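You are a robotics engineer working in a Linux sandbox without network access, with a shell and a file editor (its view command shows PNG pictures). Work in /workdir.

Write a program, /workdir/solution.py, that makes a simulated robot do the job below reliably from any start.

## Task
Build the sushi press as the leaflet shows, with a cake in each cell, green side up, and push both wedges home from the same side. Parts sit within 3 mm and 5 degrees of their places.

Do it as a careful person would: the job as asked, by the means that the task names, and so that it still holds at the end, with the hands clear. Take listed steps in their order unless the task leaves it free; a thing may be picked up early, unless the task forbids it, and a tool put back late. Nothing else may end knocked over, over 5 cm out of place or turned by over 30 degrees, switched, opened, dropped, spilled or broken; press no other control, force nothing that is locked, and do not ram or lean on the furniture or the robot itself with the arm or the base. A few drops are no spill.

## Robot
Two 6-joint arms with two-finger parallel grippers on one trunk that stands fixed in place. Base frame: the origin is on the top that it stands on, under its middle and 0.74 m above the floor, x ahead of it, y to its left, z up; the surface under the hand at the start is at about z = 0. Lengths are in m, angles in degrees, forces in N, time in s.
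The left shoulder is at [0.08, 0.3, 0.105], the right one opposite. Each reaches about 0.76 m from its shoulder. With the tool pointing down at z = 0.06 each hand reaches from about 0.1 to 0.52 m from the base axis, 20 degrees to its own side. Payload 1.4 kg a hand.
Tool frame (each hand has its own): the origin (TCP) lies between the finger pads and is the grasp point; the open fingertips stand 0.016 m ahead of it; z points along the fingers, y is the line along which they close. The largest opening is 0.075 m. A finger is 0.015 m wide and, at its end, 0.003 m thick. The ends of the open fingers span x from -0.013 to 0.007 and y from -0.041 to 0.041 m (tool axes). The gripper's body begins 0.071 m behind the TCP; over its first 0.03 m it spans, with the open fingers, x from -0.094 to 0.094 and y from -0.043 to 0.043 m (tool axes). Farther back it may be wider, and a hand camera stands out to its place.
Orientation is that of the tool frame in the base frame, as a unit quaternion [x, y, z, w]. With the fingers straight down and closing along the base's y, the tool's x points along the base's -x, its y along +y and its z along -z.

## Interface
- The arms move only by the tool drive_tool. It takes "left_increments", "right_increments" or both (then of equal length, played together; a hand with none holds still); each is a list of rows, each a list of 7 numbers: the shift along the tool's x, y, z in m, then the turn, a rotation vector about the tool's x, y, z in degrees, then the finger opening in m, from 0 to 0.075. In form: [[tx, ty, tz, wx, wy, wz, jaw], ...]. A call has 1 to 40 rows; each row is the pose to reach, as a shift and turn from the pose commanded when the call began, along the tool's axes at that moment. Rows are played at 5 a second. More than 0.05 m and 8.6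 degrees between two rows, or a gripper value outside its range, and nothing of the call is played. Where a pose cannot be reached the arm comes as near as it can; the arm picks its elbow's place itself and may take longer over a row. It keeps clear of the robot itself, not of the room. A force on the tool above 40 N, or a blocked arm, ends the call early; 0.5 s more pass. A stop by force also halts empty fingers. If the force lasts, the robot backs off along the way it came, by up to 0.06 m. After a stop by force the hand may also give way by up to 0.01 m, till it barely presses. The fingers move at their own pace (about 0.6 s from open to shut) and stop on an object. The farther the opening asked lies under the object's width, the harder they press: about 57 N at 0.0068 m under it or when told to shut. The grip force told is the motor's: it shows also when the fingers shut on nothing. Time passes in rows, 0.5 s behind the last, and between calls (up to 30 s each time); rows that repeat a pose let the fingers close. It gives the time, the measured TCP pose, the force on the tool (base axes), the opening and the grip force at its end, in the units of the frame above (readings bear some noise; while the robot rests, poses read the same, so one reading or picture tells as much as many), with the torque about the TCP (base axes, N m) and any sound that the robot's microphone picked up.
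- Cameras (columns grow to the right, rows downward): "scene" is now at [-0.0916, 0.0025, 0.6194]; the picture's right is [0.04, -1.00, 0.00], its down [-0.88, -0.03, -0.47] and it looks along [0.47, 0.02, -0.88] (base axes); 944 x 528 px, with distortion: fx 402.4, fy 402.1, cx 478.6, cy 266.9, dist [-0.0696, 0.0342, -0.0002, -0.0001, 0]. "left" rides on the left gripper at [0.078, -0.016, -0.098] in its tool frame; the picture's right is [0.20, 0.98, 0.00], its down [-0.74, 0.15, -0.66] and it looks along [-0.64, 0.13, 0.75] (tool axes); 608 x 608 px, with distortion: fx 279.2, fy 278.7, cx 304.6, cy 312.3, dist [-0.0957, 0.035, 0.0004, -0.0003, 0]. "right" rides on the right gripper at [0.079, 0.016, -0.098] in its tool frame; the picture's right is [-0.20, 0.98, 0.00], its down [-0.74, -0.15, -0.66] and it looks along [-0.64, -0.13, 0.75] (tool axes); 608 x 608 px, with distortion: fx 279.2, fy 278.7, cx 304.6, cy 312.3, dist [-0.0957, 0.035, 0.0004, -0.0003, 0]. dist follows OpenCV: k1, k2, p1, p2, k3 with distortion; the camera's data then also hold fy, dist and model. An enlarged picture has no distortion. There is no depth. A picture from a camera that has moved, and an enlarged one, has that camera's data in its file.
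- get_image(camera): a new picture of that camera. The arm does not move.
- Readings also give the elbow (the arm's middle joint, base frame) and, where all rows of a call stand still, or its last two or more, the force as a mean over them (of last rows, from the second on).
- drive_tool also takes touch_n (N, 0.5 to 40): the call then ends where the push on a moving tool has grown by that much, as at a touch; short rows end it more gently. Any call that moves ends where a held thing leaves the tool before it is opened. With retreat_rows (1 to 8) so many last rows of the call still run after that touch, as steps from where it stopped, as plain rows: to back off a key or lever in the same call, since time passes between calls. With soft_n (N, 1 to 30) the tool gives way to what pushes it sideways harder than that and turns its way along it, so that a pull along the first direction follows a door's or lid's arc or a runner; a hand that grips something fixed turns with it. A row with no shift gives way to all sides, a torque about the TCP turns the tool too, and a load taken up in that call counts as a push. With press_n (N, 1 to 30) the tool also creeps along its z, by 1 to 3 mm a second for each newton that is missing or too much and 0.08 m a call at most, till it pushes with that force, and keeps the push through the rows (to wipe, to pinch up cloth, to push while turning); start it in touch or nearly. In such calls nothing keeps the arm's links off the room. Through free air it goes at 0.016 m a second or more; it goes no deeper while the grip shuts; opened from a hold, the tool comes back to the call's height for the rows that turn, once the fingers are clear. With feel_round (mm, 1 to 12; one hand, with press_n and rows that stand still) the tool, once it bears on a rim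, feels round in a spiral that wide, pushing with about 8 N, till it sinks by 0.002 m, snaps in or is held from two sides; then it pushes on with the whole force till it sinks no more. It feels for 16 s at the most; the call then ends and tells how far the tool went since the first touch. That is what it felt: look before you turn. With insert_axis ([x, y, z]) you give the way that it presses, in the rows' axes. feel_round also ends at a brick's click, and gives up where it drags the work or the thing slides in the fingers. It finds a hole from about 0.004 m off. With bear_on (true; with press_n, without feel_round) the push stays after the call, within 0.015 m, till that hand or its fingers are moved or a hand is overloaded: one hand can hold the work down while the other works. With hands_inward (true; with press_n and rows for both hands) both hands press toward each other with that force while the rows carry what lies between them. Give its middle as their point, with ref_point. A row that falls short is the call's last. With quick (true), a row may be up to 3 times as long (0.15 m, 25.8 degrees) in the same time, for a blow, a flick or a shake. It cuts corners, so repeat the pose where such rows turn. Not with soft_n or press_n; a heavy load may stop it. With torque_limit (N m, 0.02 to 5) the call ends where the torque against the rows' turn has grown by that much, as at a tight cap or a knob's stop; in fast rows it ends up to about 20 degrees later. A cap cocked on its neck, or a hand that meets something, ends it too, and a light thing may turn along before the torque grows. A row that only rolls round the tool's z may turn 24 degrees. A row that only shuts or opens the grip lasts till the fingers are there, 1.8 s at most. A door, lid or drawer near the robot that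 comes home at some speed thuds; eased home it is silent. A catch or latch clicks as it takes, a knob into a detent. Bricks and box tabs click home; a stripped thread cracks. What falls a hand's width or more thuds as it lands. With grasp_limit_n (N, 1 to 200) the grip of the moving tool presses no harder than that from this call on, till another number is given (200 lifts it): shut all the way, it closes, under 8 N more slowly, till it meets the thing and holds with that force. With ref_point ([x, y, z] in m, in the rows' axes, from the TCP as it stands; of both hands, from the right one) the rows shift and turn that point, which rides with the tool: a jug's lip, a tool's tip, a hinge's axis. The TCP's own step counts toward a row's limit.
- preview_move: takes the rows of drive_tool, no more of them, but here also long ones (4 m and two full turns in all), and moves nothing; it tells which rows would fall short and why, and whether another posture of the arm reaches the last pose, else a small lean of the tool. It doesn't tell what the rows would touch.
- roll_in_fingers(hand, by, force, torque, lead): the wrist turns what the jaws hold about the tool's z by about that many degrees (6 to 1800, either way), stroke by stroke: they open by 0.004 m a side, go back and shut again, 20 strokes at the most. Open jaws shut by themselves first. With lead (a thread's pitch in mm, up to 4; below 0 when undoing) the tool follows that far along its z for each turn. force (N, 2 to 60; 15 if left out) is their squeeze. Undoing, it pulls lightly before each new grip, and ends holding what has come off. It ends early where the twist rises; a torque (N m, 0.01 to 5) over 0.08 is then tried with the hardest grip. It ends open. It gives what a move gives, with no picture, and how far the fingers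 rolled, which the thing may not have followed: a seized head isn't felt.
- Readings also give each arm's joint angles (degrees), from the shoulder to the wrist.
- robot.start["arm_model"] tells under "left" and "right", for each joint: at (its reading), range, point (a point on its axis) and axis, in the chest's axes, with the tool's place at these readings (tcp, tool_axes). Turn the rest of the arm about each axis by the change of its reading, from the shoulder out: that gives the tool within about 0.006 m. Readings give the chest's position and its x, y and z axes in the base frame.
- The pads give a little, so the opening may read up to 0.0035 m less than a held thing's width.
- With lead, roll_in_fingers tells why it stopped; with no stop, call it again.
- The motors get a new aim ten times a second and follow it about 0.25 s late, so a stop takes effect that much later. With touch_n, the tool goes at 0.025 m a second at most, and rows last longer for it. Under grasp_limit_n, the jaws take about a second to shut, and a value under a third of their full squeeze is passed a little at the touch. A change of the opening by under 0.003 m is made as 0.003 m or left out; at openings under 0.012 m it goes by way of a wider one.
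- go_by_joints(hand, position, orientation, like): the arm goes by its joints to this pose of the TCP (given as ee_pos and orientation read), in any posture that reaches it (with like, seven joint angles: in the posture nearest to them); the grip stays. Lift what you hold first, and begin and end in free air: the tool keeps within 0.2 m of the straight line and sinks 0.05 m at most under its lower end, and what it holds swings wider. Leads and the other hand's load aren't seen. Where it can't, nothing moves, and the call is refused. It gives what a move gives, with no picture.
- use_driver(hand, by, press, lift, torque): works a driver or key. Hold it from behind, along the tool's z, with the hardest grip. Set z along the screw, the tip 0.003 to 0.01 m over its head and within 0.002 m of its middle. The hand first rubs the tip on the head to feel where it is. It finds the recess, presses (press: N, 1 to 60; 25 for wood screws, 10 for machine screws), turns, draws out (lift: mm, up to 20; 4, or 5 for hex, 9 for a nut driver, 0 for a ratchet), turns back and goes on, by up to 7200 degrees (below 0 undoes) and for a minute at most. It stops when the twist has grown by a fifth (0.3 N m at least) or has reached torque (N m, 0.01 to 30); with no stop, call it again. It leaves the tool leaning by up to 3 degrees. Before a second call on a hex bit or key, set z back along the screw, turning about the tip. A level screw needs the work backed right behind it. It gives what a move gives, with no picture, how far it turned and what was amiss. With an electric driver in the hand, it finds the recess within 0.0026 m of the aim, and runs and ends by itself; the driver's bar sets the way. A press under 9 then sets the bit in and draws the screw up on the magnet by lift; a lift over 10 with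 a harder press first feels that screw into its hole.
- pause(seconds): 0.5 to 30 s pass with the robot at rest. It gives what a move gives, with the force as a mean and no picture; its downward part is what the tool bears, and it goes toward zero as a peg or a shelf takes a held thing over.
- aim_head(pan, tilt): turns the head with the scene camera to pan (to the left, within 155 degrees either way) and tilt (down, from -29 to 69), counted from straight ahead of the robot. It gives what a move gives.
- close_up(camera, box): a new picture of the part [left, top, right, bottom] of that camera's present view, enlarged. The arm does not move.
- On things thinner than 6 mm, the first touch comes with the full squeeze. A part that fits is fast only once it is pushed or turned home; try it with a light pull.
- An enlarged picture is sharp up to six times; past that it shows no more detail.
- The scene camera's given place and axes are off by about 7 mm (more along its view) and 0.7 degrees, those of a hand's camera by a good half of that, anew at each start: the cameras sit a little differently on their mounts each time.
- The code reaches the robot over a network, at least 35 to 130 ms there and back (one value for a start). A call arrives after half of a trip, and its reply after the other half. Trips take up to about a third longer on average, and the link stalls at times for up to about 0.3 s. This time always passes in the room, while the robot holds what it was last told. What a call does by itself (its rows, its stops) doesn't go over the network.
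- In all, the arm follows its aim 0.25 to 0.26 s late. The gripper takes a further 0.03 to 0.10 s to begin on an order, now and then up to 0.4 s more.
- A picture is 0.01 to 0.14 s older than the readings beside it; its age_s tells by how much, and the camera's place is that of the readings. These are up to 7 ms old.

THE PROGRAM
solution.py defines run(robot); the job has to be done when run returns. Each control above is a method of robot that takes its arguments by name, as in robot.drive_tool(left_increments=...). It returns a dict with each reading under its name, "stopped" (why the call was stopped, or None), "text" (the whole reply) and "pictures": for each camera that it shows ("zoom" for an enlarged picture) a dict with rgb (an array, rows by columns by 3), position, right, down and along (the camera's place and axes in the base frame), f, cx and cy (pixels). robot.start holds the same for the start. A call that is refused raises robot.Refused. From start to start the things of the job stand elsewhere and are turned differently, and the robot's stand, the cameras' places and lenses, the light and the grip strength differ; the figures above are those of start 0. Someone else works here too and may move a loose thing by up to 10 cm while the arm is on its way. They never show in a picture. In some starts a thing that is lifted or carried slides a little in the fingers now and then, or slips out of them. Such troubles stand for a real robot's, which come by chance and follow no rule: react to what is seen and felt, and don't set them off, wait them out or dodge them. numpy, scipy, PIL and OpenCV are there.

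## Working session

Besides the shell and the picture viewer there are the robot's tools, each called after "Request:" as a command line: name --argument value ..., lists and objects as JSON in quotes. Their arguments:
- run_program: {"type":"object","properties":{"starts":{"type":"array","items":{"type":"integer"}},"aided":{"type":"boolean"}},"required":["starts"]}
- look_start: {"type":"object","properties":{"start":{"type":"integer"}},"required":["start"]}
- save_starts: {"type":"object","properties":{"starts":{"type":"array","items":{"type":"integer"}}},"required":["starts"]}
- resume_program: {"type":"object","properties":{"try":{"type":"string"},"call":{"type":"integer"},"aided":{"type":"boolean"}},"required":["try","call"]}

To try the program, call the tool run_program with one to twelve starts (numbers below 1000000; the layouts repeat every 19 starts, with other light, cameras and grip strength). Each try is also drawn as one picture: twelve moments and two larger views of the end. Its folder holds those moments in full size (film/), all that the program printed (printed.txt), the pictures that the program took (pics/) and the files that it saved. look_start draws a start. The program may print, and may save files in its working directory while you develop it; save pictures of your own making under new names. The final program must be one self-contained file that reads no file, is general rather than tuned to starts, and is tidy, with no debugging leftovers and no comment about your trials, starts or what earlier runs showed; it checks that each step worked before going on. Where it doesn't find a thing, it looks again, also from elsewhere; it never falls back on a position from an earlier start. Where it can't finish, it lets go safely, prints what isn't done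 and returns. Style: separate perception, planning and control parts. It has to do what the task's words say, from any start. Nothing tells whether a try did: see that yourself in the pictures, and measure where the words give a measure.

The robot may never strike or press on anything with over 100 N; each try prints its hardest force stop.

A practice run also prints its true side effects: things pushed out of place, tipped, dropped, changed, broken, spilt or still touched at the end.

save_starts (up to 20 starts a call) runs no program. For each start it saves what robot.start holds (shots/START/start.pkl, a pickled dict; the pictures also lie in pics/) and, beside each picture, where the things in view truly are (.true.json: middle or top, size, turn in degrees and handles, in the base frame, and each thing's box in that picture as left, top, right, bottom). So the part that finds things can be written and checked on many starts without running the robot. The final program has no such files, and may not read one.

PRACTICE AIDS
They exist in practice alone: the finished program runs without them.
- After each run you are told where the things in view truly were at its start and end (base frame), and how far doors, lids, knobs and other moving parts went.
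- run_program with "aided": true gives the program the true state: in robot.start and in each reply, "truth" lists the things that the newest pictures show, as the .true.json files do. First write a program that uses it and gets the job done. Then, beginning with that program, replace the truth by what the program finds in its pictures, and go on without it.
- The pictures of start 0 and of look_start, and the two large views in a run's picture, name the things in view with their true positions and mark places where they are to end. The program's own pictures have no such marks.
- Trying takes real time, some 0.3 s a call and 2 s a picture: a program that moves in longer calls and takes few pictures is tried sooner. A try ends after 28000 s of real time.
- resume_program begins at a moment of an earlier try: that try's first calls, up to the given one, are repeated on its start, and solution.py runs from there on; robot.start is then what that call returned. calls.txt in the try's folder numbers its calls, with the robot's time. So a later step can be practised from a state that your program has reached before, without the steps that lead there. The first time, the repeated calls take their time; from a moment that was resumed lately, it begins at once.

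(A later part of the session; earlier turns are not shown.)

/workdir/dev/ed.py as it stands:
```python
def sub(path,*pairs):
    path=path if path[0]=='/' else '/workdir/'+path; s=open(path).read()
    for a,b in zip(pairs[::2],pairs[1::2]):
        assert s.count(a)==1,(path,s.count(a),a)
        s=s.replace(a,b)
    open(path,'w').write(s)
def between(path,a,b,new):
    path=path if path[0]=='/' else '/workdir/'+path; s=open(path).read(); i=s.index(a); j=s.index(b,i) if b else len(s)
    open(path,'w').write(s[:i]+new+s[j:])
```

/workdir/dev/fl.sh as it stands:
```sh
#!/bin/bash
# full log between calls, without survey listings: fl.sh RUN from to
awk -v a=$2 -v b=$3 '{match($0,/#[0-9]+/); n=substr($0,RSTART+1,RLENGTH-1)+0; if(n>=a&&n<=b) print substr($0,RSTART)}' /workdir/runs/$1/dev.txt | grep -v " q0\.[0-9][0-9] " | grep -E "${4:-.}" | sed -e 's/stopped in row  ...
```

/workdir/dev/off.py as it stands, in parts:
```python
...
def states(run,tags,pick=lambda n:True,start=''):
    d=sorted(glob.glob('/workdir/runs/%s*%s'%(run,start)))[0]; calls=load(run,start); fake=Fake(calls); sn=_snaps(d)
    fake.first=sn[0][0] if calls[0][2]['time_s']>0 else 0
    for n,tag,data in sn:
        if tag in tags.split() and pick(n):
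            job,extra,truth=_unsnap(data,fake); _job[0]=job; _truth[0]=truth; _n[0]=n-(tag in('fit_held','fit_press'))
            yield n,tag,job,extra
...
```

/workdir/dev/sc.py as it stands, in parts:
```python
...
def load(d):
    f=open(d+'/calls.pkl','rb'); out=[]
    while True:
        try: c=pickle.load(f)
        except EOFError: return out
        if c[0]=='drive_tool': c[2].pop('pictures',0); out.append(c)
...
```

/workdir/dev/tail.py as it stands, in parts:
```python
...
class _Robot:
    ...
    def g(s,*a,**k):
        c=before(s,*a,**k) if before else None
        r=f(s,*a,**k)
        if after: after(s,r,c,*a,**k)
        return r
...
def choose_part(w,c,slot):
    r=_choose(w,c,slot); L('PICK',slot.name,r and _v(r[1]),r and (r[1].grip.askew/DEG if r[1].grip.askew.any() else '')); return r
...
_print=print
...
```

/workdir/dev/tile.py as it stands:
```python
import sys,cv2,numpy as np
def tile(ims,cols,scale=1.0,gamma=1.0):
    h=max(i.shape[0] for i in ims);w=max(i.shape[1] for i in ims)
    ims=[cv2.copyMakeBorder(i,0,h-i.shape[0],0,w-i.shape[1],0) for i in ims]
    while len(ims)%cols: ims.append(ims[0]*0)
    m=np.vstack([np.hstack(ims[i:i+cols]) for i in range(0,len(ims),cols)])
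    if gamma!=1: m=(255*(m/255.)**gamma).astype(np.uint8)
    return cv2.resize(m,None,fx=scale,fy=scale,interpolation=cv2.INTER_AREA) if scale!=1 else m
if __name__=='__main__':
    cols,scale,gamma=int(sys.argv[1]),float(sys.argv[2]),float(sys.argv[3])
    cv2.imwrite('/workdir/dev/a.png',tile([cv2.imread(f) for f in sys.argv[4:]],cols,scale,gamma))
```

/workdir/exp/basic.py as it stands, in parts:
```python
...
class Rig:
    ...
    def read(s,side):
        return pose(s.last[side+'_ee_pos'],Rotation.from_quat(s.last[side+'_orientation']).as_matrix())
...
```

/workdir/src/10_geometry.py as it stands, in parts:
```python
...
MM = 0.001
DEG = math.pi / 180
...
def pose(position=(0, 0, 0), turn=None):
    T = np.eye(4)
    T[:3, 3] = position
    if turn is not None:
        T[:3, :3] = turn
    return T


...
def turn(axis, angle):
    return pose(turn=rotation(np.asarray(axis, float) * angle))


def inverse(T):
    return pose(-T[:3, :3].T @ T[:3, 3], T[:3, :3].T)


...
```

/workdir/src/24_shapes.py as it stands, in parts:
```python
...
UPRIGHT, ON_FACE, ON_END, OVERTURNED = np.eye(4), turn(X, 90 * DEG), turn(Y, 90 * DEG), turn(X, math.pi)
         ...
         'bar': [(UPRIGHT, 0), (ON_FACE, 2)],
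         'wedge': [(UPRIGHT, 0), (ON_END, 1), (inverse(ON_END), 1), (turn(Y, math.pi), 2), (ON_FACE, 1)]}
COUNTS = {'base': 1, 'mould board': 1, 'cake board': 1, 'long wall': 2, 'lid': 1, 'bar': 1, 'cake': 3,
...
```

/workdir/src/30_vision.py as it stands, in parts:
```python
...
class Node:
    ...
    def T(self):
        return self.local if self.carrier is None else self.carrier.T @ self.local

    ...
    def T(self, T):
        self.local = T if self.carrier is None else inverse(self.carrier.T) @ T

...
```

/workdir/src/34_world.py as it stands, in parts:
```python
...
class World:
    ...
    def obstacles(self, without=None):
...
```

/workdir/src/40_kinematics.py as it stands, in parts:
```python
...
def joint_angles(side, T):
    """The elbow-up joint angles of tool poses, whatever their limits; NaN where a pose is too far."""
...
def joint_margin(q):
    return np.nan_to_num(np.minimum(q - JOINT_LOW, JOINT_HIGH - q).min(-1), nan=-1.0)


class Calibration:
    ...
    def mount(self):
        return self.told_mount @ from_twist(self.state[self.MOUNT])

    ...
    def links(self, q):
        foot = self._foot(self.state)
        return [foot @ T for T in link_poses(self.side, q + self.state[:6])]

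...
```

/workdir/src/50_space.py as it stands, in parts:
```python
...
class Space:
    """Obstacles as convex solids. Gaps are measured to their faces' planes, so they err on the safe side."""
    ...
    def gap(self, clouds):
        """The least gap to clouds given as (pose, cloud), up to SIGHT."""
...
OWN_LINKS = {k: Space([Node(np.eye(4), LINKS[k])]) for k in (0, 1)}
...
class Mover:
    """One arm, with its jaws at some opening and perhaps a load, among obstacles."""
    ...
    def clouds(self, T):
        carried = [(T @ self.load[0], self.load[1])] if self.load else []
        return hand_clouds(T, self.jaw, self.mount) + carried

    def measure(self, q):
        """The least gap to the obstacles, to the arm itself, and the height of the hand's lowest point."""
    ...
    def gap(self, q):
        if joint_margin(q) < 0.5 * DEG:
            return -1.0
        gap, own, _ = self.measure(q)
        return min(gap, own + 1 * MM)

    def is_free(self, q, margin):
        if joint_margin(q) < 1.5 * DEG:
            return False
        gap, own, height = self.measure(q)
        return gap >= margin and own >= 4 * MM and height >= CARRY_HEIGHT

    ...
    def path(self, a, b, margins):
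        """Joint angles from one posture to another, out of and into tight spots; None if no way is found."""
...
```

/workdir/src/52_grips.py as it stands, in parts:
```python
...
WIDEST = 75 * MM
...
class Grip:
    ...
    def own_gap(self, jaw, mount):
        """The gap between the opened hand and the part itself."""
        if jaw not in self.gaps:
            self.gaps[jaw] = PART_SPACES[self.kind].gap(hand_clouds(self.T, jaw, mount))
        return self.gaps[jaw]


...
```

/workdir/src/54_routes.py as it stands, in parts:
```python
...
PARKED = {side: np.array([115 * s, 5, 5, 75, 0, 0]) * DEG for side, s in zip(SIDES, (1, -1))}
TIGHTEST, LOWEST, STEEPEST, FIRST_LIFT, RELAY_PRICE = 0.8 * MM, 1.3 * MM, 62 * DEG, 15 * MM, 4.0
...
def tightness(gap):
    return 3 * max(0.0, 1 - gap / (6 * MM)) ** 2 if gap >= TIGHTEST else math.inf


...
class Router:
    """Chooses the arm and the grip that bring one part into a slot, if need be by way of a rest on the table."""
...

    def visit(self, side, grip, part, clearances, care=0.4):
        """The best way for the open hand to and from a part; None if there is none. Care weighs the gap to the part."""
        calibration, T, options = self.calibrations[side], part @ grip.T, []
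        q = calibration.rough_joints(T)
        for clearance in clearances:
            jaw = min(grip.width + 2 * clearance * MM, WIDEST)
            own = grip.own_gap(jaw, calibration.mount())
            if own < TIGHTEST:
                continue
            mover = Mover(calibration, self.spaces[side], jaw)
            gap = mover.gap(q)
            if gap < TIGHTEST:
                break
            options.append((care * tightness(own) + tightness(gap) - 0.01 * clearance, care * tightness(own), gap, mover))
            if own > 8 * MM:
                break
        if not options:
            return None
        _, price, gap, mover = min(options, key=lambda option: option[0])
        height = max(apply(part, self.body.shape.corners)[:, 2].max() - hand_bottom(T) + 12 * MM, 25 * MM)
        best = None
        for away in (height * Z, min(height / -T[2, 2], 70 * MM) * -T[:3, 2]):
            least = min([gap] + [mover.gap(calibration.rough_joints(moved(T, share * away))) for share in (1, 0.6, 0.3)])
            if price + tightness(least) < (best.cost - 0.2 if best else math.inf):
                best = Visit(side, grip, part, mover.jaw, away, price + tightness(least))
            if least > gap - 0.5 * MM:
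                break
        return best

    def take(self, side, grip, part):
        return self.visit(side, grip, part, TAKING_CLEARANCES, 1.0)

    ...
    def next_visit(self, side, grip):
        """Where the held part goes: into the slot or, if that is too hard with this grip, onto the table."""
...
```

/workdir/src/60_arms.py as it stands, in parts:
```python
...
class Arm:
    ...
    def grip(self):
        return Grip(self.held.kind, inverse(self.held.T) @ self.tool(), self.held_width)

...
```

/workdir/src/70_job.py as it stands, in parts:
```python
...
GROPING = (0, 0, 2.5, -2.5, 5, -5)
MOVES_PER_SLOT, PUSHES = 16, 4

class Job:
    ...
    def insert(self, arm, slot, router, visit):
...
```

Request:
run_program --starts '[0,7,8,10]' --aided true

```text
start 0: the program ran to its end; ended at 913 s after 510 calls; force stops 0; side effects: none; picture: runs/035_start0/film.png
truly, at the start (base frame, m): sushi press base middle [0.328, 0.007, 0.07], turned -85.0 degrees; long mould wall middle [0.208, 0.323, 0.03], turned -89.0 degrees; thick end wall middle [0.151, 0.34, 0.005], turned -98.0 degrees; thin divider middle [0.366, 0.355, 0.027], turned 1.0 degrees; long mould wall middle [0.266, 0.324, 0.03], turned -89.0 degrees; thick end wall middle [0.505, 0.342, 0.019], turned 73.0 degrees; thin divider middle [0.367, 0.295, 0.027], turned 1.0 degrees; knotweed sushi cake middle [0.211, -0.082, 0.015], turned -108.0 degrees; knotweed sushi cake middle [0.177, -0.329, 0.023], turned -164.0 degrees; knotweed sushi cake middle [0.228, -0.48, 0.015], turned 92.0 degrees; pressing lid middle [0.301, -0.252, 0.027], turned -92.0 degrees; cross bar middle [0.318, -0.399, 0.015], turned -2.0 degrees; wedge middle [0.438, -0.075, 0.01],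 turned 171.0 degrees; wedge middle [0.232, -0.2, 0.018], turned 128.0 degrees; sushi cake board middle [0.322, -0.291, 0.004], turned -92.0 degrees; sushi mould board middle [0.308, 0.325, 0.008], turned -89.0 degrees
truly, at the end (base frame, m): sushi press base middle [0.328, 0.007, 0.07], turned -85.0 degrees; long mould wall middle [0.361, 0.01, 0.044], turned 95.0 degrees; thick end wall middle [0.335, -0.078, 0.047], turned -175.0 degrees; thin divider middle [0.326, 0.035, 0.047], turned 5.0 degrees; long mould wall middle [0.295, 0.004, 0.044], turned 95.0 degrees; thick end wall middle [0.321, 0.093, 0.047], turned 5.0 degrees; thin divider middle [0.331, -0.021, 0.047], turned 5.0 degrees; knotweed sushi cake middle [0.328, 0.007, 0.043], turned -85.0 degrees; knotweed sushi cake middle [0.331, -0.049, 0.043], turned -85.0 degrees; knotweed sushi cake middle [0.323, 0.061, 0.043], turned -85.0 degrees; pressing lid middle [-0.068, -0.547, 0.019], turned 67.0 degrees; cross bar middle [0.318, -0.399, 0.015], turned -2.0 degrees; wedge middle [0.438, -0.075, 0.01], turned 171.0 degrees; wedge middle [0.232, -0.2, 0.018], turned 128.0 degrees; blue tea bowl middle [-0.023, -0.72, 0.023], turned -90.0 degrees; blue tea bowl middle [0.073, -0.688, 0.023], turned -90.0 degrees
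right cake: the fingers met something on their way to the cake.
right cake: the fingers met something on their way to the cake.
right cake: the fingers met something on their way to the cake.
lid: no place for the lid as it is held.
lid: no place for the lid as it is held.
lid: no place for the lid as it is held.
lid: no place for the lid as it is held.
lid: no place for the lid as it is held.
lid: no place for the lid as it is held.
lid: no place for the lid as it is held.
lid: no place for the lid as it is held.
lid: no place for the lid as it is held.
lid: no place for the lid as it is held.
lid: no place for the lid as it is held.
lid: no place for the lid as it is held.
lid: no place for the lid as it is held.
lid: no place for the lid as it is held.
lid: no place for the lid as it is held.
Not in place: lid, bar, left wedge, right wedge.
JUDGE FAIL lid [ 517. -443.  -58.] t0; bar [404. -45. -88.] t0; left wedge [ 213.  107. -110.] t0; right wedge [ -31.  107. -110.] t0 wedges 106.7 106.7

start 7: the program ran to its end; ended at 1084 s after 541 calls; force stops 0; side effects: none; picture: runs/035_start7/film.png
truly, at the start (base frame, m): sushi press base middle [0.375, -0.04, 0.07], turned -90.0 degrees; long mould wall middle [0.265, 0.262, 0.03], turned -90.0 degrees; thick end wall middle [0.617, 0.364, 0.019], turned -67.0 degrees; thin divider middle [0.423, 0.292, 0.027], turned 0.0 degrees; long mould wall middle [0.323, 0.262, 0.03], turned -90.0 degrees; thick end wall middle [0.384, 0.159, 0.027], turned -120.0 degrees; thin divider middle [0.423, 0.232, 0.027], turned 0.0 degrees; knotweed sushi cake middle [0.261, 0.0, 0.015], turned 151.0 degrees; knotweed sushi cake middle [0.231, -0.414, 0.023], turned -91.0 degrees; knotweed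 sushi cake middle [0.248, -0.218, 0.023], turned 135.0 degrees; pressing lid middle [0.36, -0.282, 0.027], turned 89.0 degrees; cross bar middle [0.397, -0.509, 0.012], turned 162.0 degrees; wedge middle [0.437, -0.249, 0.018], turned 61.0 degrees; wedge middle [0.511, -0.233, 0.018], turned -15.0 degrees; sushi mould board middle [0.365, 0.262, 0.008], turned -90.0 degrees; sushi cake board middle [0.365, -0.342, 0.004], turned -90.0 degrees
truly, at the end (base frame, m): sushi press base middle [0.375, -0.04, 0.07], turned -90.0 degrees; long mould wall middle [0.409, -0.04, 0.044], turned -90.0 degrees; thick end wall middle [0.376, -0.126, 0.047], turned 180.0 degrees; thin divider middle [0.376, -0.012, 0.047], turned 0.0 degrees; long mould wall middle [0.343, -0.039, 0.044], turned 90.0 degrees; thick end wall middle [0.376, 0.046, 0.047], turned 180.0 degrees; thin divider middle [0.376, -0.068, 0.047], turned 0.0 degrees; pressing lid middle [0.377, -0.04, 0.077], turned 90.0 degrees; cross bar middle [0.375, -0.04, 0.103], turned -90.0 degrees; wedge middle [0.37, -0.162, 0.12], turned -90.0 degrees; wedge middle [0.371, 0.082, 0.12], turned -90.0 degrees; blue tea bowl middle [0.027, -0.77, 0.023], turned -90.0 degrees; blue tea bowl middle [0.123, -0.738, 0.023], turned -90.0 degrees; side-handled teapot middle [0.078, -0.853, 0.031], turned -90.0 degrees; teapot lid middle [0.023, -0.955, 0.014], turned -90.0 degrees; ringed tea tray middle [0.25, -0.845, 0.006], turned -90.0 degrees
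The press is built.
JUDGE OK wedges 0.2 -0.8

start 8: the program ran to its end; ended at 1088 s after 533 calls; force stops 0; side effects: none; picture: runs/035_start8/film.png
truly, at the start (base frame, m): sushi press base middle [0.376, -0.029, 0.07], turned -90.0 degrees; long mould wall middle [0.288, 0.273, 0.03], turned -86.0 degrees; thick end wall middle [0.489, 0.453, 0.005], turned -161.0 degrees; thin divider middle [0.444, 0.313, 0.027], turned 4.0 degrees; long mould wall middle [0.346, 0.277, 0.03], turned -86.0 degrees; thick end wall middle [0.18, 0.079, 0.019], turned 2.0 degrees; thin divider middle [0.448, 0.253, 0.027], turned 4.0 degrees; knotweed sushi cake middle [0.206, -0.125, 0.015], turned 129.0 degrees; knotweed sushi cake middle [0.219, -0.292, 0.023], turned 180.0 degrees; knotweed sushi cake middle [0.436, -0.223, 0.023], turned 15.0 degrees; pressing lid middle [0.343, -0.304, 0.027], turned -90.0 degrees; cross bar middle [0.418, -0.518, 0.007], turned 6.0 degrees; wedge middle [0.233, -0.186, 0.01], turned 85.0 degrees; wedge middle [0.483, -0.435, 0.018], turned -126.0 degrees; sushi mould board middle [0.388, 0.28, 0.008], turned -86.0 degrees; sushi cake board middle [0.365, -0.342, 0.004], turned -90.0 degrees
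truly, at the end (base frame, m): sushi press base middle [0.376, -0.029, 0.07], turned -90.0 degrees; long mould wall middle [0.409, -0.029, 0.044], turned -90.0 degrees; thick end wall middle [0.376, 0.057, 0.047], turned 180.0 degrees; thin divider middle [0.376, -0.058, 0.047], turned 0.0 degrees; long mould wall middle [0.343, -0.029, 0.044], turned 90.0 degrees; thick end wall middle [0.376, -0.116, 0.047], turned -180.0 degrees; thin divider middle [0.375, -0.001, 0.047], turned 0.0 degrees; pressing lid middle [0.376, -0.029, 0.077], turned -90.0 degrees; cross bar middle [0.376, -0.029, 0.103], turned 90.0 degrees; wedge middle [0.371, 0.093, 0.12], turned -89.0 degrees; wedge middle [0.372, -0.151, 0.12], turned -90.0 degrees; blue tea bowl middle [0.027, -0.77, 0.023], turned -90.0 degrees; blue tea bowl middle [0.123, -0.738, 0.023], turned -90.0 degrees; side-handled teapot middle [0.078, -0.853, 0.031], turned -90.0 degrees; teapot lid middle [0.023, -0.955, 0.014], turned -90.0 degrees; ringed tea tray middle [0.25, -0.845, 0.006], turned -90.0 degrees
The press is built.
JUDGE OK wedges -0.8 0.2

start 10: the program ran to its end; ended at 1127 s after 566 calls; force stops 0; side effects: none; picture: runs/035_start10/film.png
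truly, at the start (base frame, m): sushi press base middle [0.375, -0.14, 0.07], turned -90.0 degrees; long mould wall middle [0.265, 0.162, 0.03], turned -90.0 degrees; thick end wall middle [0.346, 0.386, 0.019], turned -3.0 degrees; thin divider middle [0.423, 0.192, 0.027], turned 0.0 degrees; long mould wall middle [0.323, 0.162, 0.03], turned -90.0 degrees; thick end wall middle [0.238, 0.159, 0.027], turned 95.0 degrees; thin divider middle [0.423, 0.132, 0.027], turned 0.0 degrees; knotweed sushi cake middle [0.221, -0.068, 0.015], turned 37.0 degrees; knotweed sushi cake middle [0.207, -0.251, 0.015], turned 107.0 degrees; knotweed sushi cake middle [0.074, -0.467, 0.015], turned 22.0 degrees; pressing lid middle [0.343, -0.404, 0.027], turned -90.0 degrees; cross bar middle [0.48, -0.62, 0.007], turned -145.0 degrees; wedge middle [0.43, -0.395, 0.018], turned -105.0 degrees; wedge middle [0.53, -0.299, 0.007], turned -83.0 degrees; sushi mould board middle [0.365, 0.162, 0.008], turned -90.0 degrees; sushi cake board middle [0.365, -0.442, 0.004], turned -90.0 degrees
truly, at the end (base frame, m): sushi press base middle [0.375, -0.14, 0.07], turned -90.0 degrees; long mould wall middle [0.342, -0.14, 0.044], turned -90.0 degrees; thick end wall middle [0.375, -0.054, 0.047], turned 0.0 degrees; thin divider middle [0.375, -0.112, 0.047], turned 0.0 degrees; long mould wall middle [0.408, -0.141, 0.044], turned -90.0 degrees; thick end wall middle [0.375, -0.226, 0.047], turned 0.0 degrees; thin divider middle [0.376, -0.168, 0.047], turned 0.0 degrees; pressing lid middle [0.376, -0.14, 0.077], turned -90.0 degrees; cross bar middle [0.375, -0.14, 0.103], turned -90.0 degrees; wedge middle [0.43, -0.395, 0.018], turned -105.0 degrees; wedge middle [0.133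, -0.033, 0.007], turned -15.0 degrees; blue tea bowl middle [0.027, -0.87, 0.023], turned -90.0 degrees; blue tea bowl middle [0.123, -0.838, 0.023], turned -90.0 degrees; sushi cake board middle [0.365, -0.442, 0.004], turned -90.0 degrees
truly, parts that move: door lever turns from 0 (shut) to 40 (open) degrees: -0 at the start, -0 to -0 on the way, -0 at the end
Not in place: left wedge, right wedge.
JUDGE FAIL left wedge [  15. -238. -113.] t90; right wedge [ 133.   59. -102.] t0 wedges -237.7 59.2
```

```bash
cd /workdir; grep "!!\|PICK\|PUT" runs/035_start0/dev.txt | cut -c1-150 | sed -n 1,200p | grep -n "" | sed -n 20,42p; echo; grep "!!\|PICK\|PUT" runs/035_start10/dev.txt | cut -c1-150 | tail -22
```

```text
20: 591  638 #315 PUT right w50 tilt 15 cam-low jaw 60 g0.0 c0.8 drop 0.028 at [320.1  58.4  88.7]
21: 628  668 #331 PICK right cake right w45 tilt 16 cam-low jaw 63 g1.8 c0.0 drop None at [ 173.5 -334.9   35.1] 
22: 636  690 #340 !! right cake: the fingers met something on their way to the cake.
23: 647  696 #347 PICK right cake right w45 tilt 16 cam-low jaw 57 g2.5 c0.3 drop None at [ 169.3 -319.9   34.7] 
24: 654  711 #355 !! right cake: the fingers met something on their way to the cake.
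25: 664  717 #361 PICK right cake right w45 tilt 16 cam-low jaw 63 g1.4 c0.0 drop None at [ 173.6 -334.1   35.2] 
26: 671  732 #369 !! right cake: the fingers met something on their way to the cake.
27: 685  738 #376 PICK right cake right w45 tilt 16 cam-low jaw 63 g4.7 c0.0 drop None at [ 177.2 -346.8   41.3] 
28: 701  761 #391 PUT right w45 tilt 15 cam-low jaw 49 g0.0 c1.9 drop 0.025 at [344.4 -51.   85.8]
29: 730  784 #403 PICK lid right w16 tilt 15 cam-low jaw 42 g1.1 c0.0 drop None at [ 297.1 -258.    53. ] 
30: 744  809 #416 PUT None
31: 744  809 #416 !! lid: no place for the lid as it is held.
32: 763  826 #427 PUT None
33: 763  826 #427 !! lid: no place for the lid as it is held.
34: 776  826 #433 PUT None
35: 776  826 #433 !! lid: no place for the lid as it is held.
36: 788  826 #439 PUT None
37: 788  826 #439 !! lid: no place for the lid as it is held.
38: 801  826 #445 PUT None
39: 801  826 #445 !! lid: no place for the lid as it is held.
40: 816  826 #451 PUT None
41: 816  826 #451 !! lid: no place for the lid as it is held.
42: 829  826 #457 PUT None

 596  677 #309 PICK lid right w16 tilt 0  jaw 42 g1.1 c0.0 drop None at [ 339.1 -400.5   52.9] 
 608  698 #320 PUT right w16 tilt 1  jaw 26 g0.0 c0.4 drop 0.0 at [ 368.4 -136.5  103. ]
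 627  716 #331 PICK bar right w30 tilt 15 cam-high jaw 38 g1.3 c0.7 drop None at [ 505.4 -596.5   20.3] 
 642  745 #347 PUT right w30 tilt 15 cam-high jaw 40 g0.0 c0.6 drop 0.0 at [ 367.8 -101.1  119.1]
 670  770 #363 PICK left wedge right w20 tilt 14 cam-high jaw 32 g1.2 c0.4 drop None at [ 514.1 -315.    28.4] 
 683  780 #369 PICK left wedge right w20 tilt 10 cam-high jaw 25 g3.7 c3.3 drop None at [ 520.4 -322.5   25.4] [-0.9 -3.2]
 697  800 #382 PUT right w20 tilt 8 cam-high jaw 36 g0.0 c0.0 drop None at [166.7 -82.4  26.6]
 714  826 #393 PICK left wedge right w20 tilt 15 cam-high jaw 38 g1.2 c0.0 drop None at [170.8 -82.5  22. ] 
 725  842 #406 PUT right w20 tilt 14 cam-high jaw 36 g0.0 c0.0 drop None at [181.7 -59.5  21.9]
 736  859 #416 PICK left wedge right w20 tilt 15 cam-high jaw 38 g1.1 c0.0 drop None at [189.3 -70.8  22. ] 
 751  882 #430 PUT right w20 tilt 16 cam-high jaw 36 g0.0 c0.0 drop None at [188.8 -93.4  22. ]
 762  900 #439 PICK left wedge right w20 tilt 15 cam-high jaw 38 g1.1 c0.0 drop None at [187.9 -94.1  22. ] 
 773  914 #451 PUT right w20 tilt 15 cam-high jaw 36 g0.0 c0.1 drop None at [ 167.  -144.1   21.4]
 783  930 #460 PICK left wedge right w20 tilt 15 cam-high jaw 38 g1.1 c0.0 drop None at [ 166.7 -144.    22. ] 
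 794  944 #472 PUT right w20 tilt 15 cam-high jaw 36 g0.0 c0.1 drop None at [125.1 -45.3  21.7]
 809  961 #482 PICK left wedge right w20 tilt 15 cam-high jaw 38 g1.1 c0.0 drop None at [125.2 -46.7  22. ] 
 820  974 #494 PUT right w20 tilt 15 cam-high jaw 36 g0.0 c0.1 drop None at [ 111.7 -132.3   21.8]
 833  992 #504 PICK left wedge left w20 tilt 15 cam-high jaw 38 g1.1 c0.0 drop None at [ 110.7 -131.8   22. ] 
 856 1035 #524 PUT left w20 tilt 15 cam-high jaw 36 g0.0 c0.0 drop None at [112.7 -39.2  22. ]
 867 1050 #533 PICK left wedge right w20 tilt 15 cam-low jaw 38 g1.3 c0.0 drop None at [104.8 -43.4  22.7] 
 907 1126 #565 !! Not in place: left wedge, right wedge.
 908 1126 #566 !! JUDGE FAIL left wedge [  15. -238. -113.] t90; right wedge [ 133.   59. -102.] t0 wedges -237.7 59.2 
```

```bash
cd /workdir && W=160 dev/fl.sh 035_start0 331 356; W=160 dev/fl.sh 035_start0 404 417; python3 dev/tile.py 4 0.7 1 runs/035_start0/ov/33[5-9]_* runs/035_start0/ov/35[0-5]_* runs/035_start0/ov/4[01][0-9]_*;
```

```text
#331 press right True 0.63/870 cam moved [0.3 0.6 0.3 -0. 0.1 -0.1]
#331 seated True 0.20/139 [1.4 -0. -0.3] TRUE [1.8 -0.3 0.2] 0.8 deg err [-2.6 -3.6 -0.5] yaw -85/-85 tilt 1/0
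#331 PICK right cake right w45 tilt 16 cam-low jaw 63 g1.8 c0.0 at [173.5 -334.9 35.1] 
#336 loose cake True 0.24/186 moved [-0.2 1.5 2.7 0.2 0.6 0.3] cam [0.5 -0.4 0.5 -0.1 -0. 0. ] err [-3.5 -5. -0.5] yaw 16/-164 tilt 1/0
#338 drive right 5 [6.4 -0.2 24.5] T5.0 F [-0.2 -1.1 0.2] w 62.9 SHORT
#338 feel_to left 25.0 [1.1 0.1 25. ] 0.4 deg
#339 drive right 5 [7.4 -1.3 28. ] T5.0 F [0.8 0.3 -0.3] w 62.9 SHORT
#339 feel_to left 29.0 [1.1 0.1 29. ] 0.4 deg
#340 !! right cake: the fingers met something on their way to the cake.
#347 check False 0.69/6308 [0. 0. 0. 0. 0. 0.]
#347 survey: missing {} cam [-0.3 -1.4 -0.7 -0.2 -0.2 0.1]
#347 PICK right cake right w45 tilt 16 cam-low jaw 57 g2.5 c0.3 at [169.3 -319.9 34.7] 
#350 drive right 3 [4. -0. 14.6] {} F [0.9 -0.3 1.1] w 56.1 SHORT
#351 loose cake True 0.21/210 moved [0. 0.1 0.3 -0.1 0.3 0.1] cam [0.7 -0.2 -0.2 -0. 0. 0. ] err [-3.4 -4.8 -0.3] yaw 16/-164 tilt 1/0
#352 drive right 3 [3.3 0.4 13.1] {} F [-0.4 -0.2 0.6] w 56.1 SHORT
#353 drive right 7 [10.4 0.5 40.5] T5.0 F [-0.5 0. 0.3] w 56.1 SHORT
#353 feel_to left 41.8 [-0.3 0.1 41.8] 0.3 deg
#354 drive right 7 [11.3 0.5 44.4] T5.0 F [-0.5 -0.8 -0.1] w 56.1 SHORT
#354 feel_to left 45.8 [-0.3 0.1 45.8] 0.3 deg
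#355 drive right 3 [3.2 0.4 13. ] {} F [0.3 -0.9 0.2] w 56.1 SHORT
#355 !! right cake: the fingers met something on their way to the cake.
#408 loose lid True 0.70/693 moved [-0.4 -0.1 0.1 0.1 -0. -0.2] cam [-0.1 -0.7 -0.5 -0. 0.1 0.1] err [-3.7 -5.3 0. ] yaw 88/-92 tilt 0/0
#410 drive right 4 [5.5 -0.7 20.2] T5.0 F [0.4 0.9 0.1] w 39.8 
#410 feel_to left 0.2 [-0.2 0. 0. ] 0.3 deg
#411 drive right 2 [1. -0.2 3.9] T5.0 F [2.5 0.3 -0.3] w 39.8 
#411 feel_to left 0.6 [0.3 -0.3 -0.3] 0.2 deg
#413 shut 40.0 w 15.3 N 37.6
#415 held True 0.69/434 moved [-0.6 -0.4 -0.4 0.7 -0.3 -0.3] w 15.3 err [-3.7 -4.5 -0.1] yaw 88/-92 tilt 1/0
#416 check False 0.65/2597 [0. 0. 0. 0. 0. 0.]
#416 PUT None
#416 !! lid: no place for the lid as it is held.
```

View /workdir/dev/a.png

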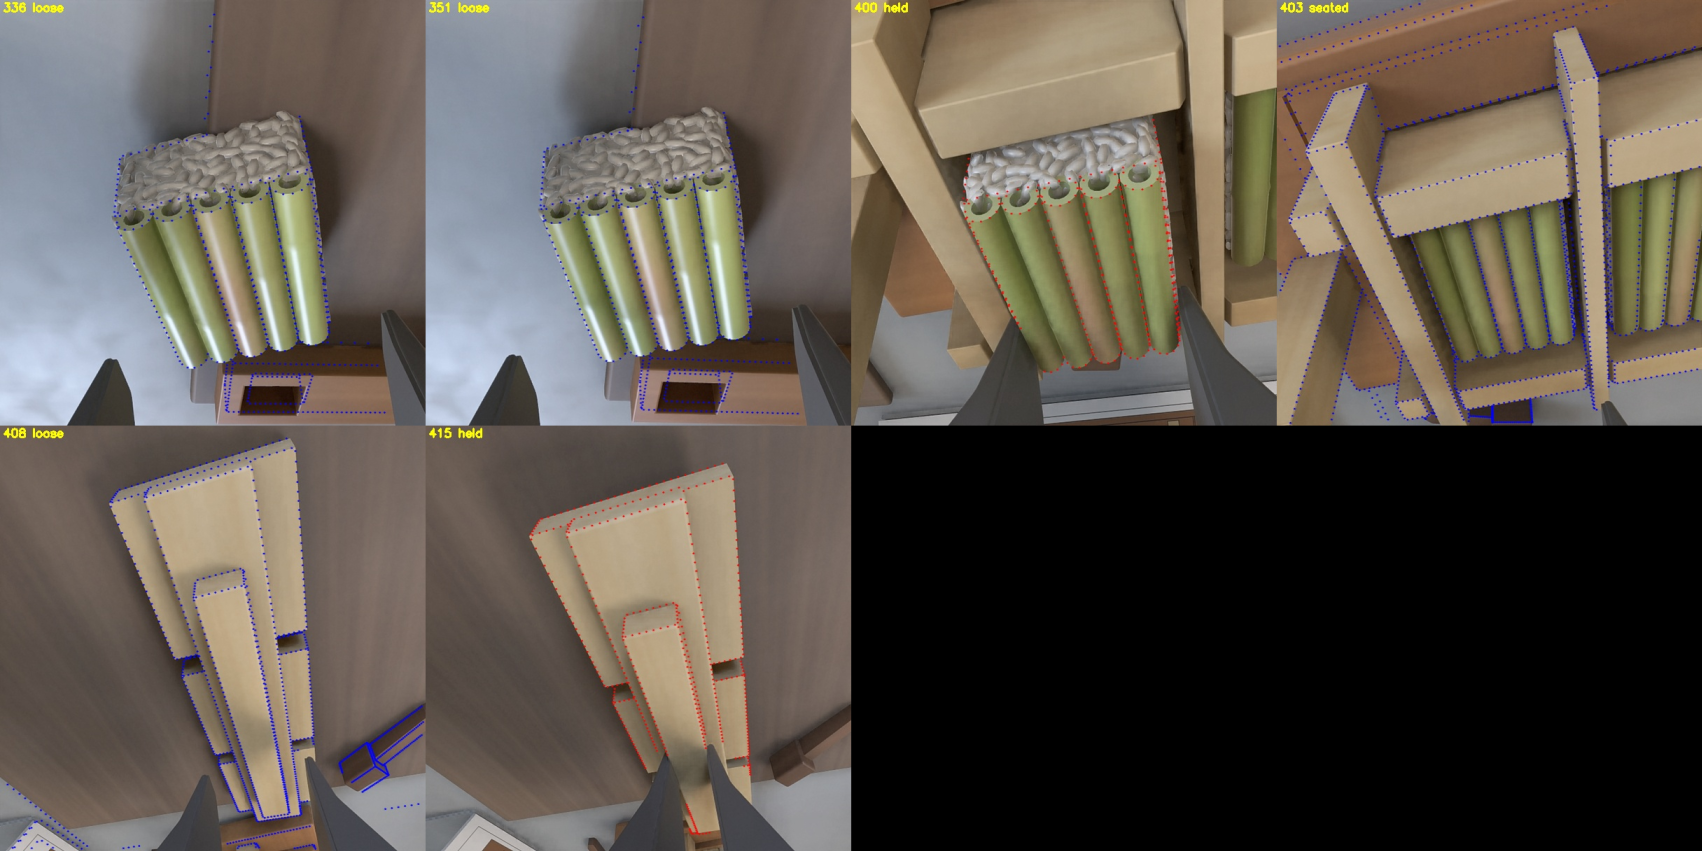

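```bash
cd /workdir && cat > dev/q2.py <<'EOF'
exec(open('/workdir/dev/off.py').read())
calls=load('035','start0')
for k in (338,350): _print([l for l in calls[k][2]['text'].split('\n') if 'short' in l],calls[k][2]['right_joint angles'])
for n,tag,job,extra in states('035','pick',lambda n:n in(331,),'start0'):
    c=job.calibrations['right']
    for k in (337,338,349,350,379,380,381,382):
        r=calls[k][2]
        if 'right_ee_pos' not in r: continue
        q=joint_angles('right',pose(r['right_ee_pos'],Rotation.from_quat(r['right_orientation']).as_matrix()))
        m=Mover(c,Space(job.world.obstacles()),r['right_gripper_width']); links=c.links(q); cl=m.clouds(links[-1])
        _print(k,q/DEG,[ [round(s.gap([(inverse(links[j])@T,x)])/MM) for T,x in cl] for j,s in OWN_LINKS.items()],links[-1][:3,3]/MM)
for n,tag,job,extra in states('035','put',lambda n:n==415,'start0'):
    arm=job.arms[extra[0].side]; slot=extra[1]; g=arm.grip()
    _print(g.T[:3,3]/MM,g.T[:3,:3].round(2).tolist(),[g.own_gap(min(g.width+2*c*MM,WIDEST),arm.calibration.mount())/MM for c in (1.8,3,5,8)])
EOF
python3 dev/q2.py; grep -l SHORT runs/03[45]*/dev.txt runs/02[79]*/dev.txt
```

```text
["right hand out of reach, approached as far as the arm can: row 1 (row 1: the arm would meet the robot's body; short by 0.007 m and 0.0 degrees)"] [-14.3, -36.1, 0.0, 141.3, 68.2, 102.2, 60.6]
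["right hand out of reach, approached as far as the arm can: row 2 (row 2: the arm would meet the robot's body; short by 0.008 m and 0.0 degrees)"] [-8.2, -37.0, 0.0, 138.3, 74.1, 103.1, 66.9]
337 [-14.3 -36.1  51.2  68.3 -12.2  60.7] [[30, 30, 29, 9, 16, 29], [30, 30, 30, 30, 30, 30], [30, 30, 30, 30, 30, 30]] [ 174.2 -333.2   66.7]
338 [-14.3 -36.1  51.2  68.3 -12.2  60.7] [[30, 30, 29, 9, 16, 29], [30, 30, 30, 30, 30, 30], [30, 30, 30, 30, 30, 30]] [ 174.2 -333.2   66.7]
349 [ -8.7 -37.1  47.9  74.1 -13.1  66.1] [[30, 30, 25, 6, 13, 30], [30, 30, 30, 25, 28, 30], [30, 30, 30, 30, 30, 30]] [ 169.8 -320.5   82.6]
350 [ -8.4 -37.   48.3  74.  -13.1  66.7] [[30, 30, 24, 5, 12, 30], [30, 30, 30, 24, 28, 30], [30, 30, 30, 30, 30, 30]] [ 169.  -319.5   80.7]
380 [-19.3 -34.8  50.5  66.7 -11.6  55.3] [[30, 30, 30, 16, 19, 23], [30, 30, 30, 30, 30, 30], [30, 30, 30, 30, 30, 30]] [ 176.3 -346.2   68. ]
381 [-19.2 -34.2  55.3  61.4 -11.6  55.7] [[30, 30, 30, 16, 15, 24], [30, 30, 30, 30, 24, 30], [30, 30, 30, 30, 30, 30]] [ 176.5 -346.4   45.9]
382 [-19.3 -34.   56.2  60.4 -11.8  55.8] [[30, 30, 30, 15, 15, 24], [30, 30, 30, 30, 25, 30], [30, 30, 30, 30, 30, 30]] [ 176.2 -346.7   41.5]
[-2.2  0.1 44.1] [[-0.97, 0.0, 0.26], [0.0, 1.0, 0.01], [-0.26, 0.01, -0.97]] [0.7181167602539062, 0.7026009261608124, 0.7155332714319229, 0.7847190136089921]
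runs/035_start0/dev.txt
runs/029_start1/dev.txt
runs/029_start4/dev.txt
```

```bash
cd /workdir && cat > /tmp/e.py <<'EOF'
import sys; sys.path.insert(0,'dev')
from ed import *
sub('src/24_shapes.py',"(ON_END, 1), (inverse(ON_END), 1), (turn(Y, math.pi), 2)","(ON_END, 2), (inverse(ON_END), 2), (turn(Y, math.pi), 2)")
sub('src/54_routes.py',
'''    def visit(self, side, grip, part, clearances, care=0.4):
        """The best way for the open hand to and from a part; None if there is none. Care weighs the gap to the part."""
''','''    def visit(self, side, grip, part, clearances, taking=False):
        """The best way for the open hand to and from a part; None if there is none. To take it, the hand must keep clear of it."""
''',
'''            if own < TIGHTEST:
                continue
''','''            if own < (TIGHTEST if taking else -1 * MM):
                continue
''',
'''            options.append((care * tightness(own) + tightness(gap) - 0.01 * clearance, care * tightness(own), gap, mover))
''','''            price = (1.0 if taking else 0.4) * tightness(max(own, TIGHTEST)) + max(TIGHTEST - own, 0) / MM
            options.append((price + tightness(gap) - 0.01 * clearance, price, gap, mover))
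''',
'''TAKING_CLEARANCES, 1.0)''','''TAKING_CLEARANCES, taking=True)''')
sub('src/70_job.py','MOVES_PER_SLOT, PUSHES = 16, 4','MOVES_PER_SLOT, PUSHES = 20, 4')
EOF
python3 /tmp/e.py; cat > dev/q2.py <<'EOF'
exec(open('/workdir/dev/off.py').read())
import re
for run,start in (('029','start1'),('029','start4'),('035','start0')):
  calls=load(run,start); job=next(states(run,'pick',start=start))[2]; worst={'left':99,'right':99}
  for k,(name,kw,r) in enumerate(calls):
    if name!='drive_tool': continue
    side='left' if 'left_increments' in kw else 'right'; c=job.calibrations[side]
    q=joint_angles(side,pose(r[side+'_ee_pos'],Rotation.from_quat(r[side+'_orientation']).as_matrix()))
    m=Mover(c,None,r[side+'_gripper_width']); links=c.links(q); cl=m.clouds(links[-1])
    g=[min(round(s.gap([(inverse(links[j])@T,x)])/MM) for T,x in cl) for j,s in OWN_LINKS.items()]
    sh=re.findall(r'\(row \d+: (.*?)\)',r['text'])
    if sh or min(g)<14: _print(run,start,k,side,g,sh)
EOF
python3 dev/q2.py | awk '{print}' | head -50; cat dev/rw.py
```

```text
029 start1 309 right [18, 12, 30] []
029 start1 375 right [16, 11, 30] []
029 start1 445 right [16, 12, 29] []
029 start1 511 right [17, 11, 30] []
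029 start1 515 left [10, 12, 30] []
029 start1 517 left [8, 14, 30] ["the arm would meet the robot's body; short by 0.006 m and 0.0 degrees"]
029 start1 580 right [17, 11, 30] []
029 start1 649 right [16, 10, 30] []
029 start1 719 right [16, 11, 30] []
029 start1 788 right [19, 11, 30] []
029 start4 278 right [30, 30, 28] ['joint 4 at its end (1 is at the shoulder']
029 start4 280 right [30, 30, 27] ['joint 4 at its end (1 is at the shoulder']
035 start0 120 left [12, 8, 30] []
035 start0 122 left [11, 7, 30] []
035 start0 123 left [5, 3, 30] []
035 start0 124 left [1, 4, 30] []
035 start0 125 left [2, 4, 30] []
035 start0 126 left [2, 4, 30] []
035 start0 127 left [6, 3, 30] []
035 start0 156 left [30, 30, 10] []
035 start0 163 left [30, 30, 11] []
035 start0 164 left [30, 30, 11] []
035 start0 334 right [4, 22, 30] []
035 start0 335 right [4, 29, 30] []
035 start0 337 right [3, 29, 30] []
035 start0 338 right [3, 29, 30] ["the arm would meet the robot's body; short by 0.007 m and 0.0 degrees"]
035 start0 339 right [3, 29, 30] ["the arm would meet the robot's body; short by 0.006 m and 0.0 degrees"]
035 start0 340 right [3, 29, 30] []
035 start0 341 right [5, 24, 30] []
035 start0 349 right [1, 21, 30] []
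035 start0 350 right [0, 20, 30] ["the arm would meet the robot's body; short by 0.008 m and 0.0 degrees"]
035 start0 352 right [0, 20, 30] ["the arm would meet the robot's body; short by 0.007 m and 0.0 degrees"]
035 start0 353 right [0, 20, 30] ["the arm would meet the robot's body; short by 0.007 m and 0.0 degrees"]
035 start0 354 right [0, 20, 30] ["the arm would meet the robot's body; short by 0.008 m and 0.0 degrees"]
035 start0 355 right [0, 20, 30] ["the arm would meet the robot's body; short by 0.006 m and 0.0 degrees"]
035 start0 363 right [4, 23, 30] []
035 start0 364 right [3, 28, 30] []
035 start0 366 right [3, 28, 30] []
035 start0 367 right [3, 29, 30] ["the arm would meet the robot's body; short by 0.005 m and 0.0 degrees"]
035 start0 368 right [3, 29, 30] ["the arm would meet the robot's body; short by 0.008 m and 0.0 degrees"]
035 start0 369 right [3, 29, 30] []
035 start0 370 right [4, 22, 30] []
035 start0 377 right [11, 27, 30] []
035 start0 378 right [10, 30, 30] []
035 start0 380 right [10, 30, 30] []
035 start0 381 right [10, 25, 30] []
035 start0 382 right [10, 26, 30] []
035 start0 385 right [10, 26, 30] []
exec(open('/workdir/dev/off.py').read())
def desc(T): return 'up=%s at %s yaw %.0f'%(np.round(T[2,:3],1),T[:3,3]/MM,math.atan2(T[1,0],T[0,0])/DEG)
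for n,tag,job,extra in states('029','pick put',lambda n:n>=395,'start3'):
    w=job.world; slot=extra[-1]
    t=time.time()
    if tag=='put':
        arm=extra[0]; r=Router(w,job.calibrations,arm.held,slot); g=arm.grip()
        seat=r.seat(arm.side,g); p,put=r.relay(arm.side,g)
        print(n,'put grip z',g.T[:3,2],'y',g.T[:3,1],'seat',seat and seat.cost,'relay %.1f'%p,desc(put.part),'onw',{int(k):round(v,1) for k,v in r.onwards.items()},'guess',[round(r.relays[2][k],1) for k in r.onwards],'%.0fs'%(time.time()-t))
    else:
        b=[b for b in w.loose() if b.kind=='wedge'][0]; r=Router(w,job.calibrations,b,slot)
        d=r.direct(b.T); rl=r.by_relay()
        print(n,'pick',desc(b.T),'direct %.1f'%d[0],_v(d[1]),'| relay %.1f'%rl[0],_v(rl[1]),'%.0fs'%(time.time()-t))
```

```bash
cd /workdir && cat > /tmp/e.py <<'EOF'
import sys; sys.path.insert(0,'dev')
from ed import *
sub('src/50_space.py',
'''        if joint_margin(q) < 0.5 * DEG:
            return -1.0
        gap, own, _ = self.measure(q)
        return min(gap, own + 1 * MM)
''','''        """The least gap in a posture. That to the arm itself counts less, as the robot keeps a margin of its own there."""
        if joint_margin(q) < 0.5 * DEG:
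            return -1.0
        gap, own, _ = self.measure(q)
        return min(gap, own / 3 + 1 * MM)
''',
'''own >= 4 * MM and''','''own >= min(margin, 9 * MM) and''')
EOF
python3 /tmp/e.py; cat > dev/q2.py <<'EOF'
exec(open('/workdir/dev/off.py').read())
def desc(T): return 'up=%s at %s yaw %.0f'%(np.round(T[2,:3],1),T[:3,3]/MM,math.atan2(T[1,0],T[0,0])/DEG)
for n,tag,job,extra in states('035','pick',lambda n:n in(331,),'start0'):
    choose_part(job.world,job.calibrations,extra[0])
    _print([Mover(c,Space(job.world.obstacles()),WIDEST).measure(PARKED[s]) for s,c in job.calibrations.items()])
for n,tag,job,extra in states('035','put',lambda n:n==415,'start0'):
    arm=extra[0]; Router(job.world,job.calibrations,arm.held,extra[1]).next_visit(arm.side,arm.grip())
for n,tag,job,extra in states('035','pick',lambda n:n in(369,393),'start10'):
    w=job.world; slot=extra[0]
    for step in range(4):
        t=time.time(); r,v=choose_part(w,job.calibrations,slot); b=r.body
        p=r.next_visit(v.side,v.grip); _print(desc(p.part),'%.0fs'%(time.time()-t))
        if p.drop is not None: break
        b.T=p.part; b.rested+=(b.T,)
EOF
python3 dev/q2.py
```

```text
   3  668 #331 PICK right cake right w45 tilt 16 cam-low jaw 57 g1.8 c0.2 drop None at [ 173.5 -334.9   35.1] 
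[(0.03, 0.03, 0.12155900888086121), (0.03, 0.03, 0.12296061362452688)]
   5  809 #415 PUT right w16 tilt 15 cam-low jaw 26 g0.0 c1.1 drop 0.0 at [324.9   0.8 102.1]
  11  780 #369 PICK left wedge right w20 tilt 10 cam-high jaw 25 g3.7 c3.3 drop None at [ 520.4 -322.5   25.4] [-0.9 -3.2]
  11  780 #369 PUT right w20 tilt 9 cam-high jaw 36 g3.7 c0.0 drop None at [168.  -82.2  26.5]
up=[-1.  0.  0.] at [195.  -72.3   6.9] yaw -90 6s
  12  780 #369 PICK left wedge right w20 tilt 15 cam-high jaw 38 g1.2 c0.0 drop None at [170.4 -82.2  22. ] 
  13  780 #369 PUT right w20 tilt 15 cam-high jaw 36 g1.2 c0.0 drop None at [182.7 -60.9  22. ]
up=[-1.  0.  0.] at [203.6 -77.2   6.9] yaw -150 2s
  14  780 #369 PICK left wedge right w20 tilt 15 cam-high jaw 38 g1.1 c0.0 drop None at [188.3 -70.6  22. ] 
  14  780 #369 PUT right w20 tilt 15 cam-high jaw 36 g1.1 c0.0 drop None at [188.3 -93.8  22. ]
up=[-1.  0.  0.] at [186.4 -77.2   6.9] yaw -30 2s
  16  780 #369 PICK left wedge right w20 tilt 15 cam-high jaw 38 g1.1 c0.0 drop None at [188.3 -93.8  22. ] 
  16  780 #369 PUT right w20 tilt 15 cam-high jaw 36 g1.1 c0.0 drop None at [125.  -45.6  22. ]
up=[-1.  0.  0.] at [115.  -32.2   6.9] yaw 0 1s
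  17  826 #393 PICK left wedge right w20 tilt 15 cam-high jaw 38 g1.2 c0.0 drop None at [170.8 -82.5  22. ] 
  17  826 #393 PUT right w20 tilt 15 cam-high jaw 36 g1.2 c0.0 drop None at [182.7 -60.9  22. ]
up=[-1.  0.  0.] at [203.6 -77.2   6.9] yaw -150 2s
  19  826 #393 PICK left wedge right w20 tilt 15 cam-high jaw 38 g1.1 c0.0 drop None at [188.3 -70.6  22. ] 
  19  826 #393 PUT right w20 tilt 15 cam-high jaw 36 g1.1 c0.0 drop None at [188.3 -93.8  22. ]
up=[-1.  0.  0.] at [186.4 -77.2   6.9] yaw -30 2s
  20  826 #393 PICK left wedge right w20 tilt 15 cam-high jaw 38 g1.1 c0.0 drop None at [188.3 -93.8  22. ] 
  20  826 #393 PUT right w20 tilt 15 cam-high jaw 36 g1.1 c0.0 drop None at [125.  -45.6  22. ]
up=[-1.  0.  0.] at [115.  -32.2   6.9] yaw 0 1s
  22  826 #393 PICK left wedge right w20 tilt 15 cam-high jaw 38 g1.1 c0.0 drop None at [125.  -45.6  22. ] 
  22  826 #393 PUT right w20 tilt 15 cam-high jaw 36 g1.1 c0.0 drop None at [ 113.4 -125.5   22. ]
up=[-1.  0.  0.] at [ 130.  -123.6    6.9] yaw -120 1s
```

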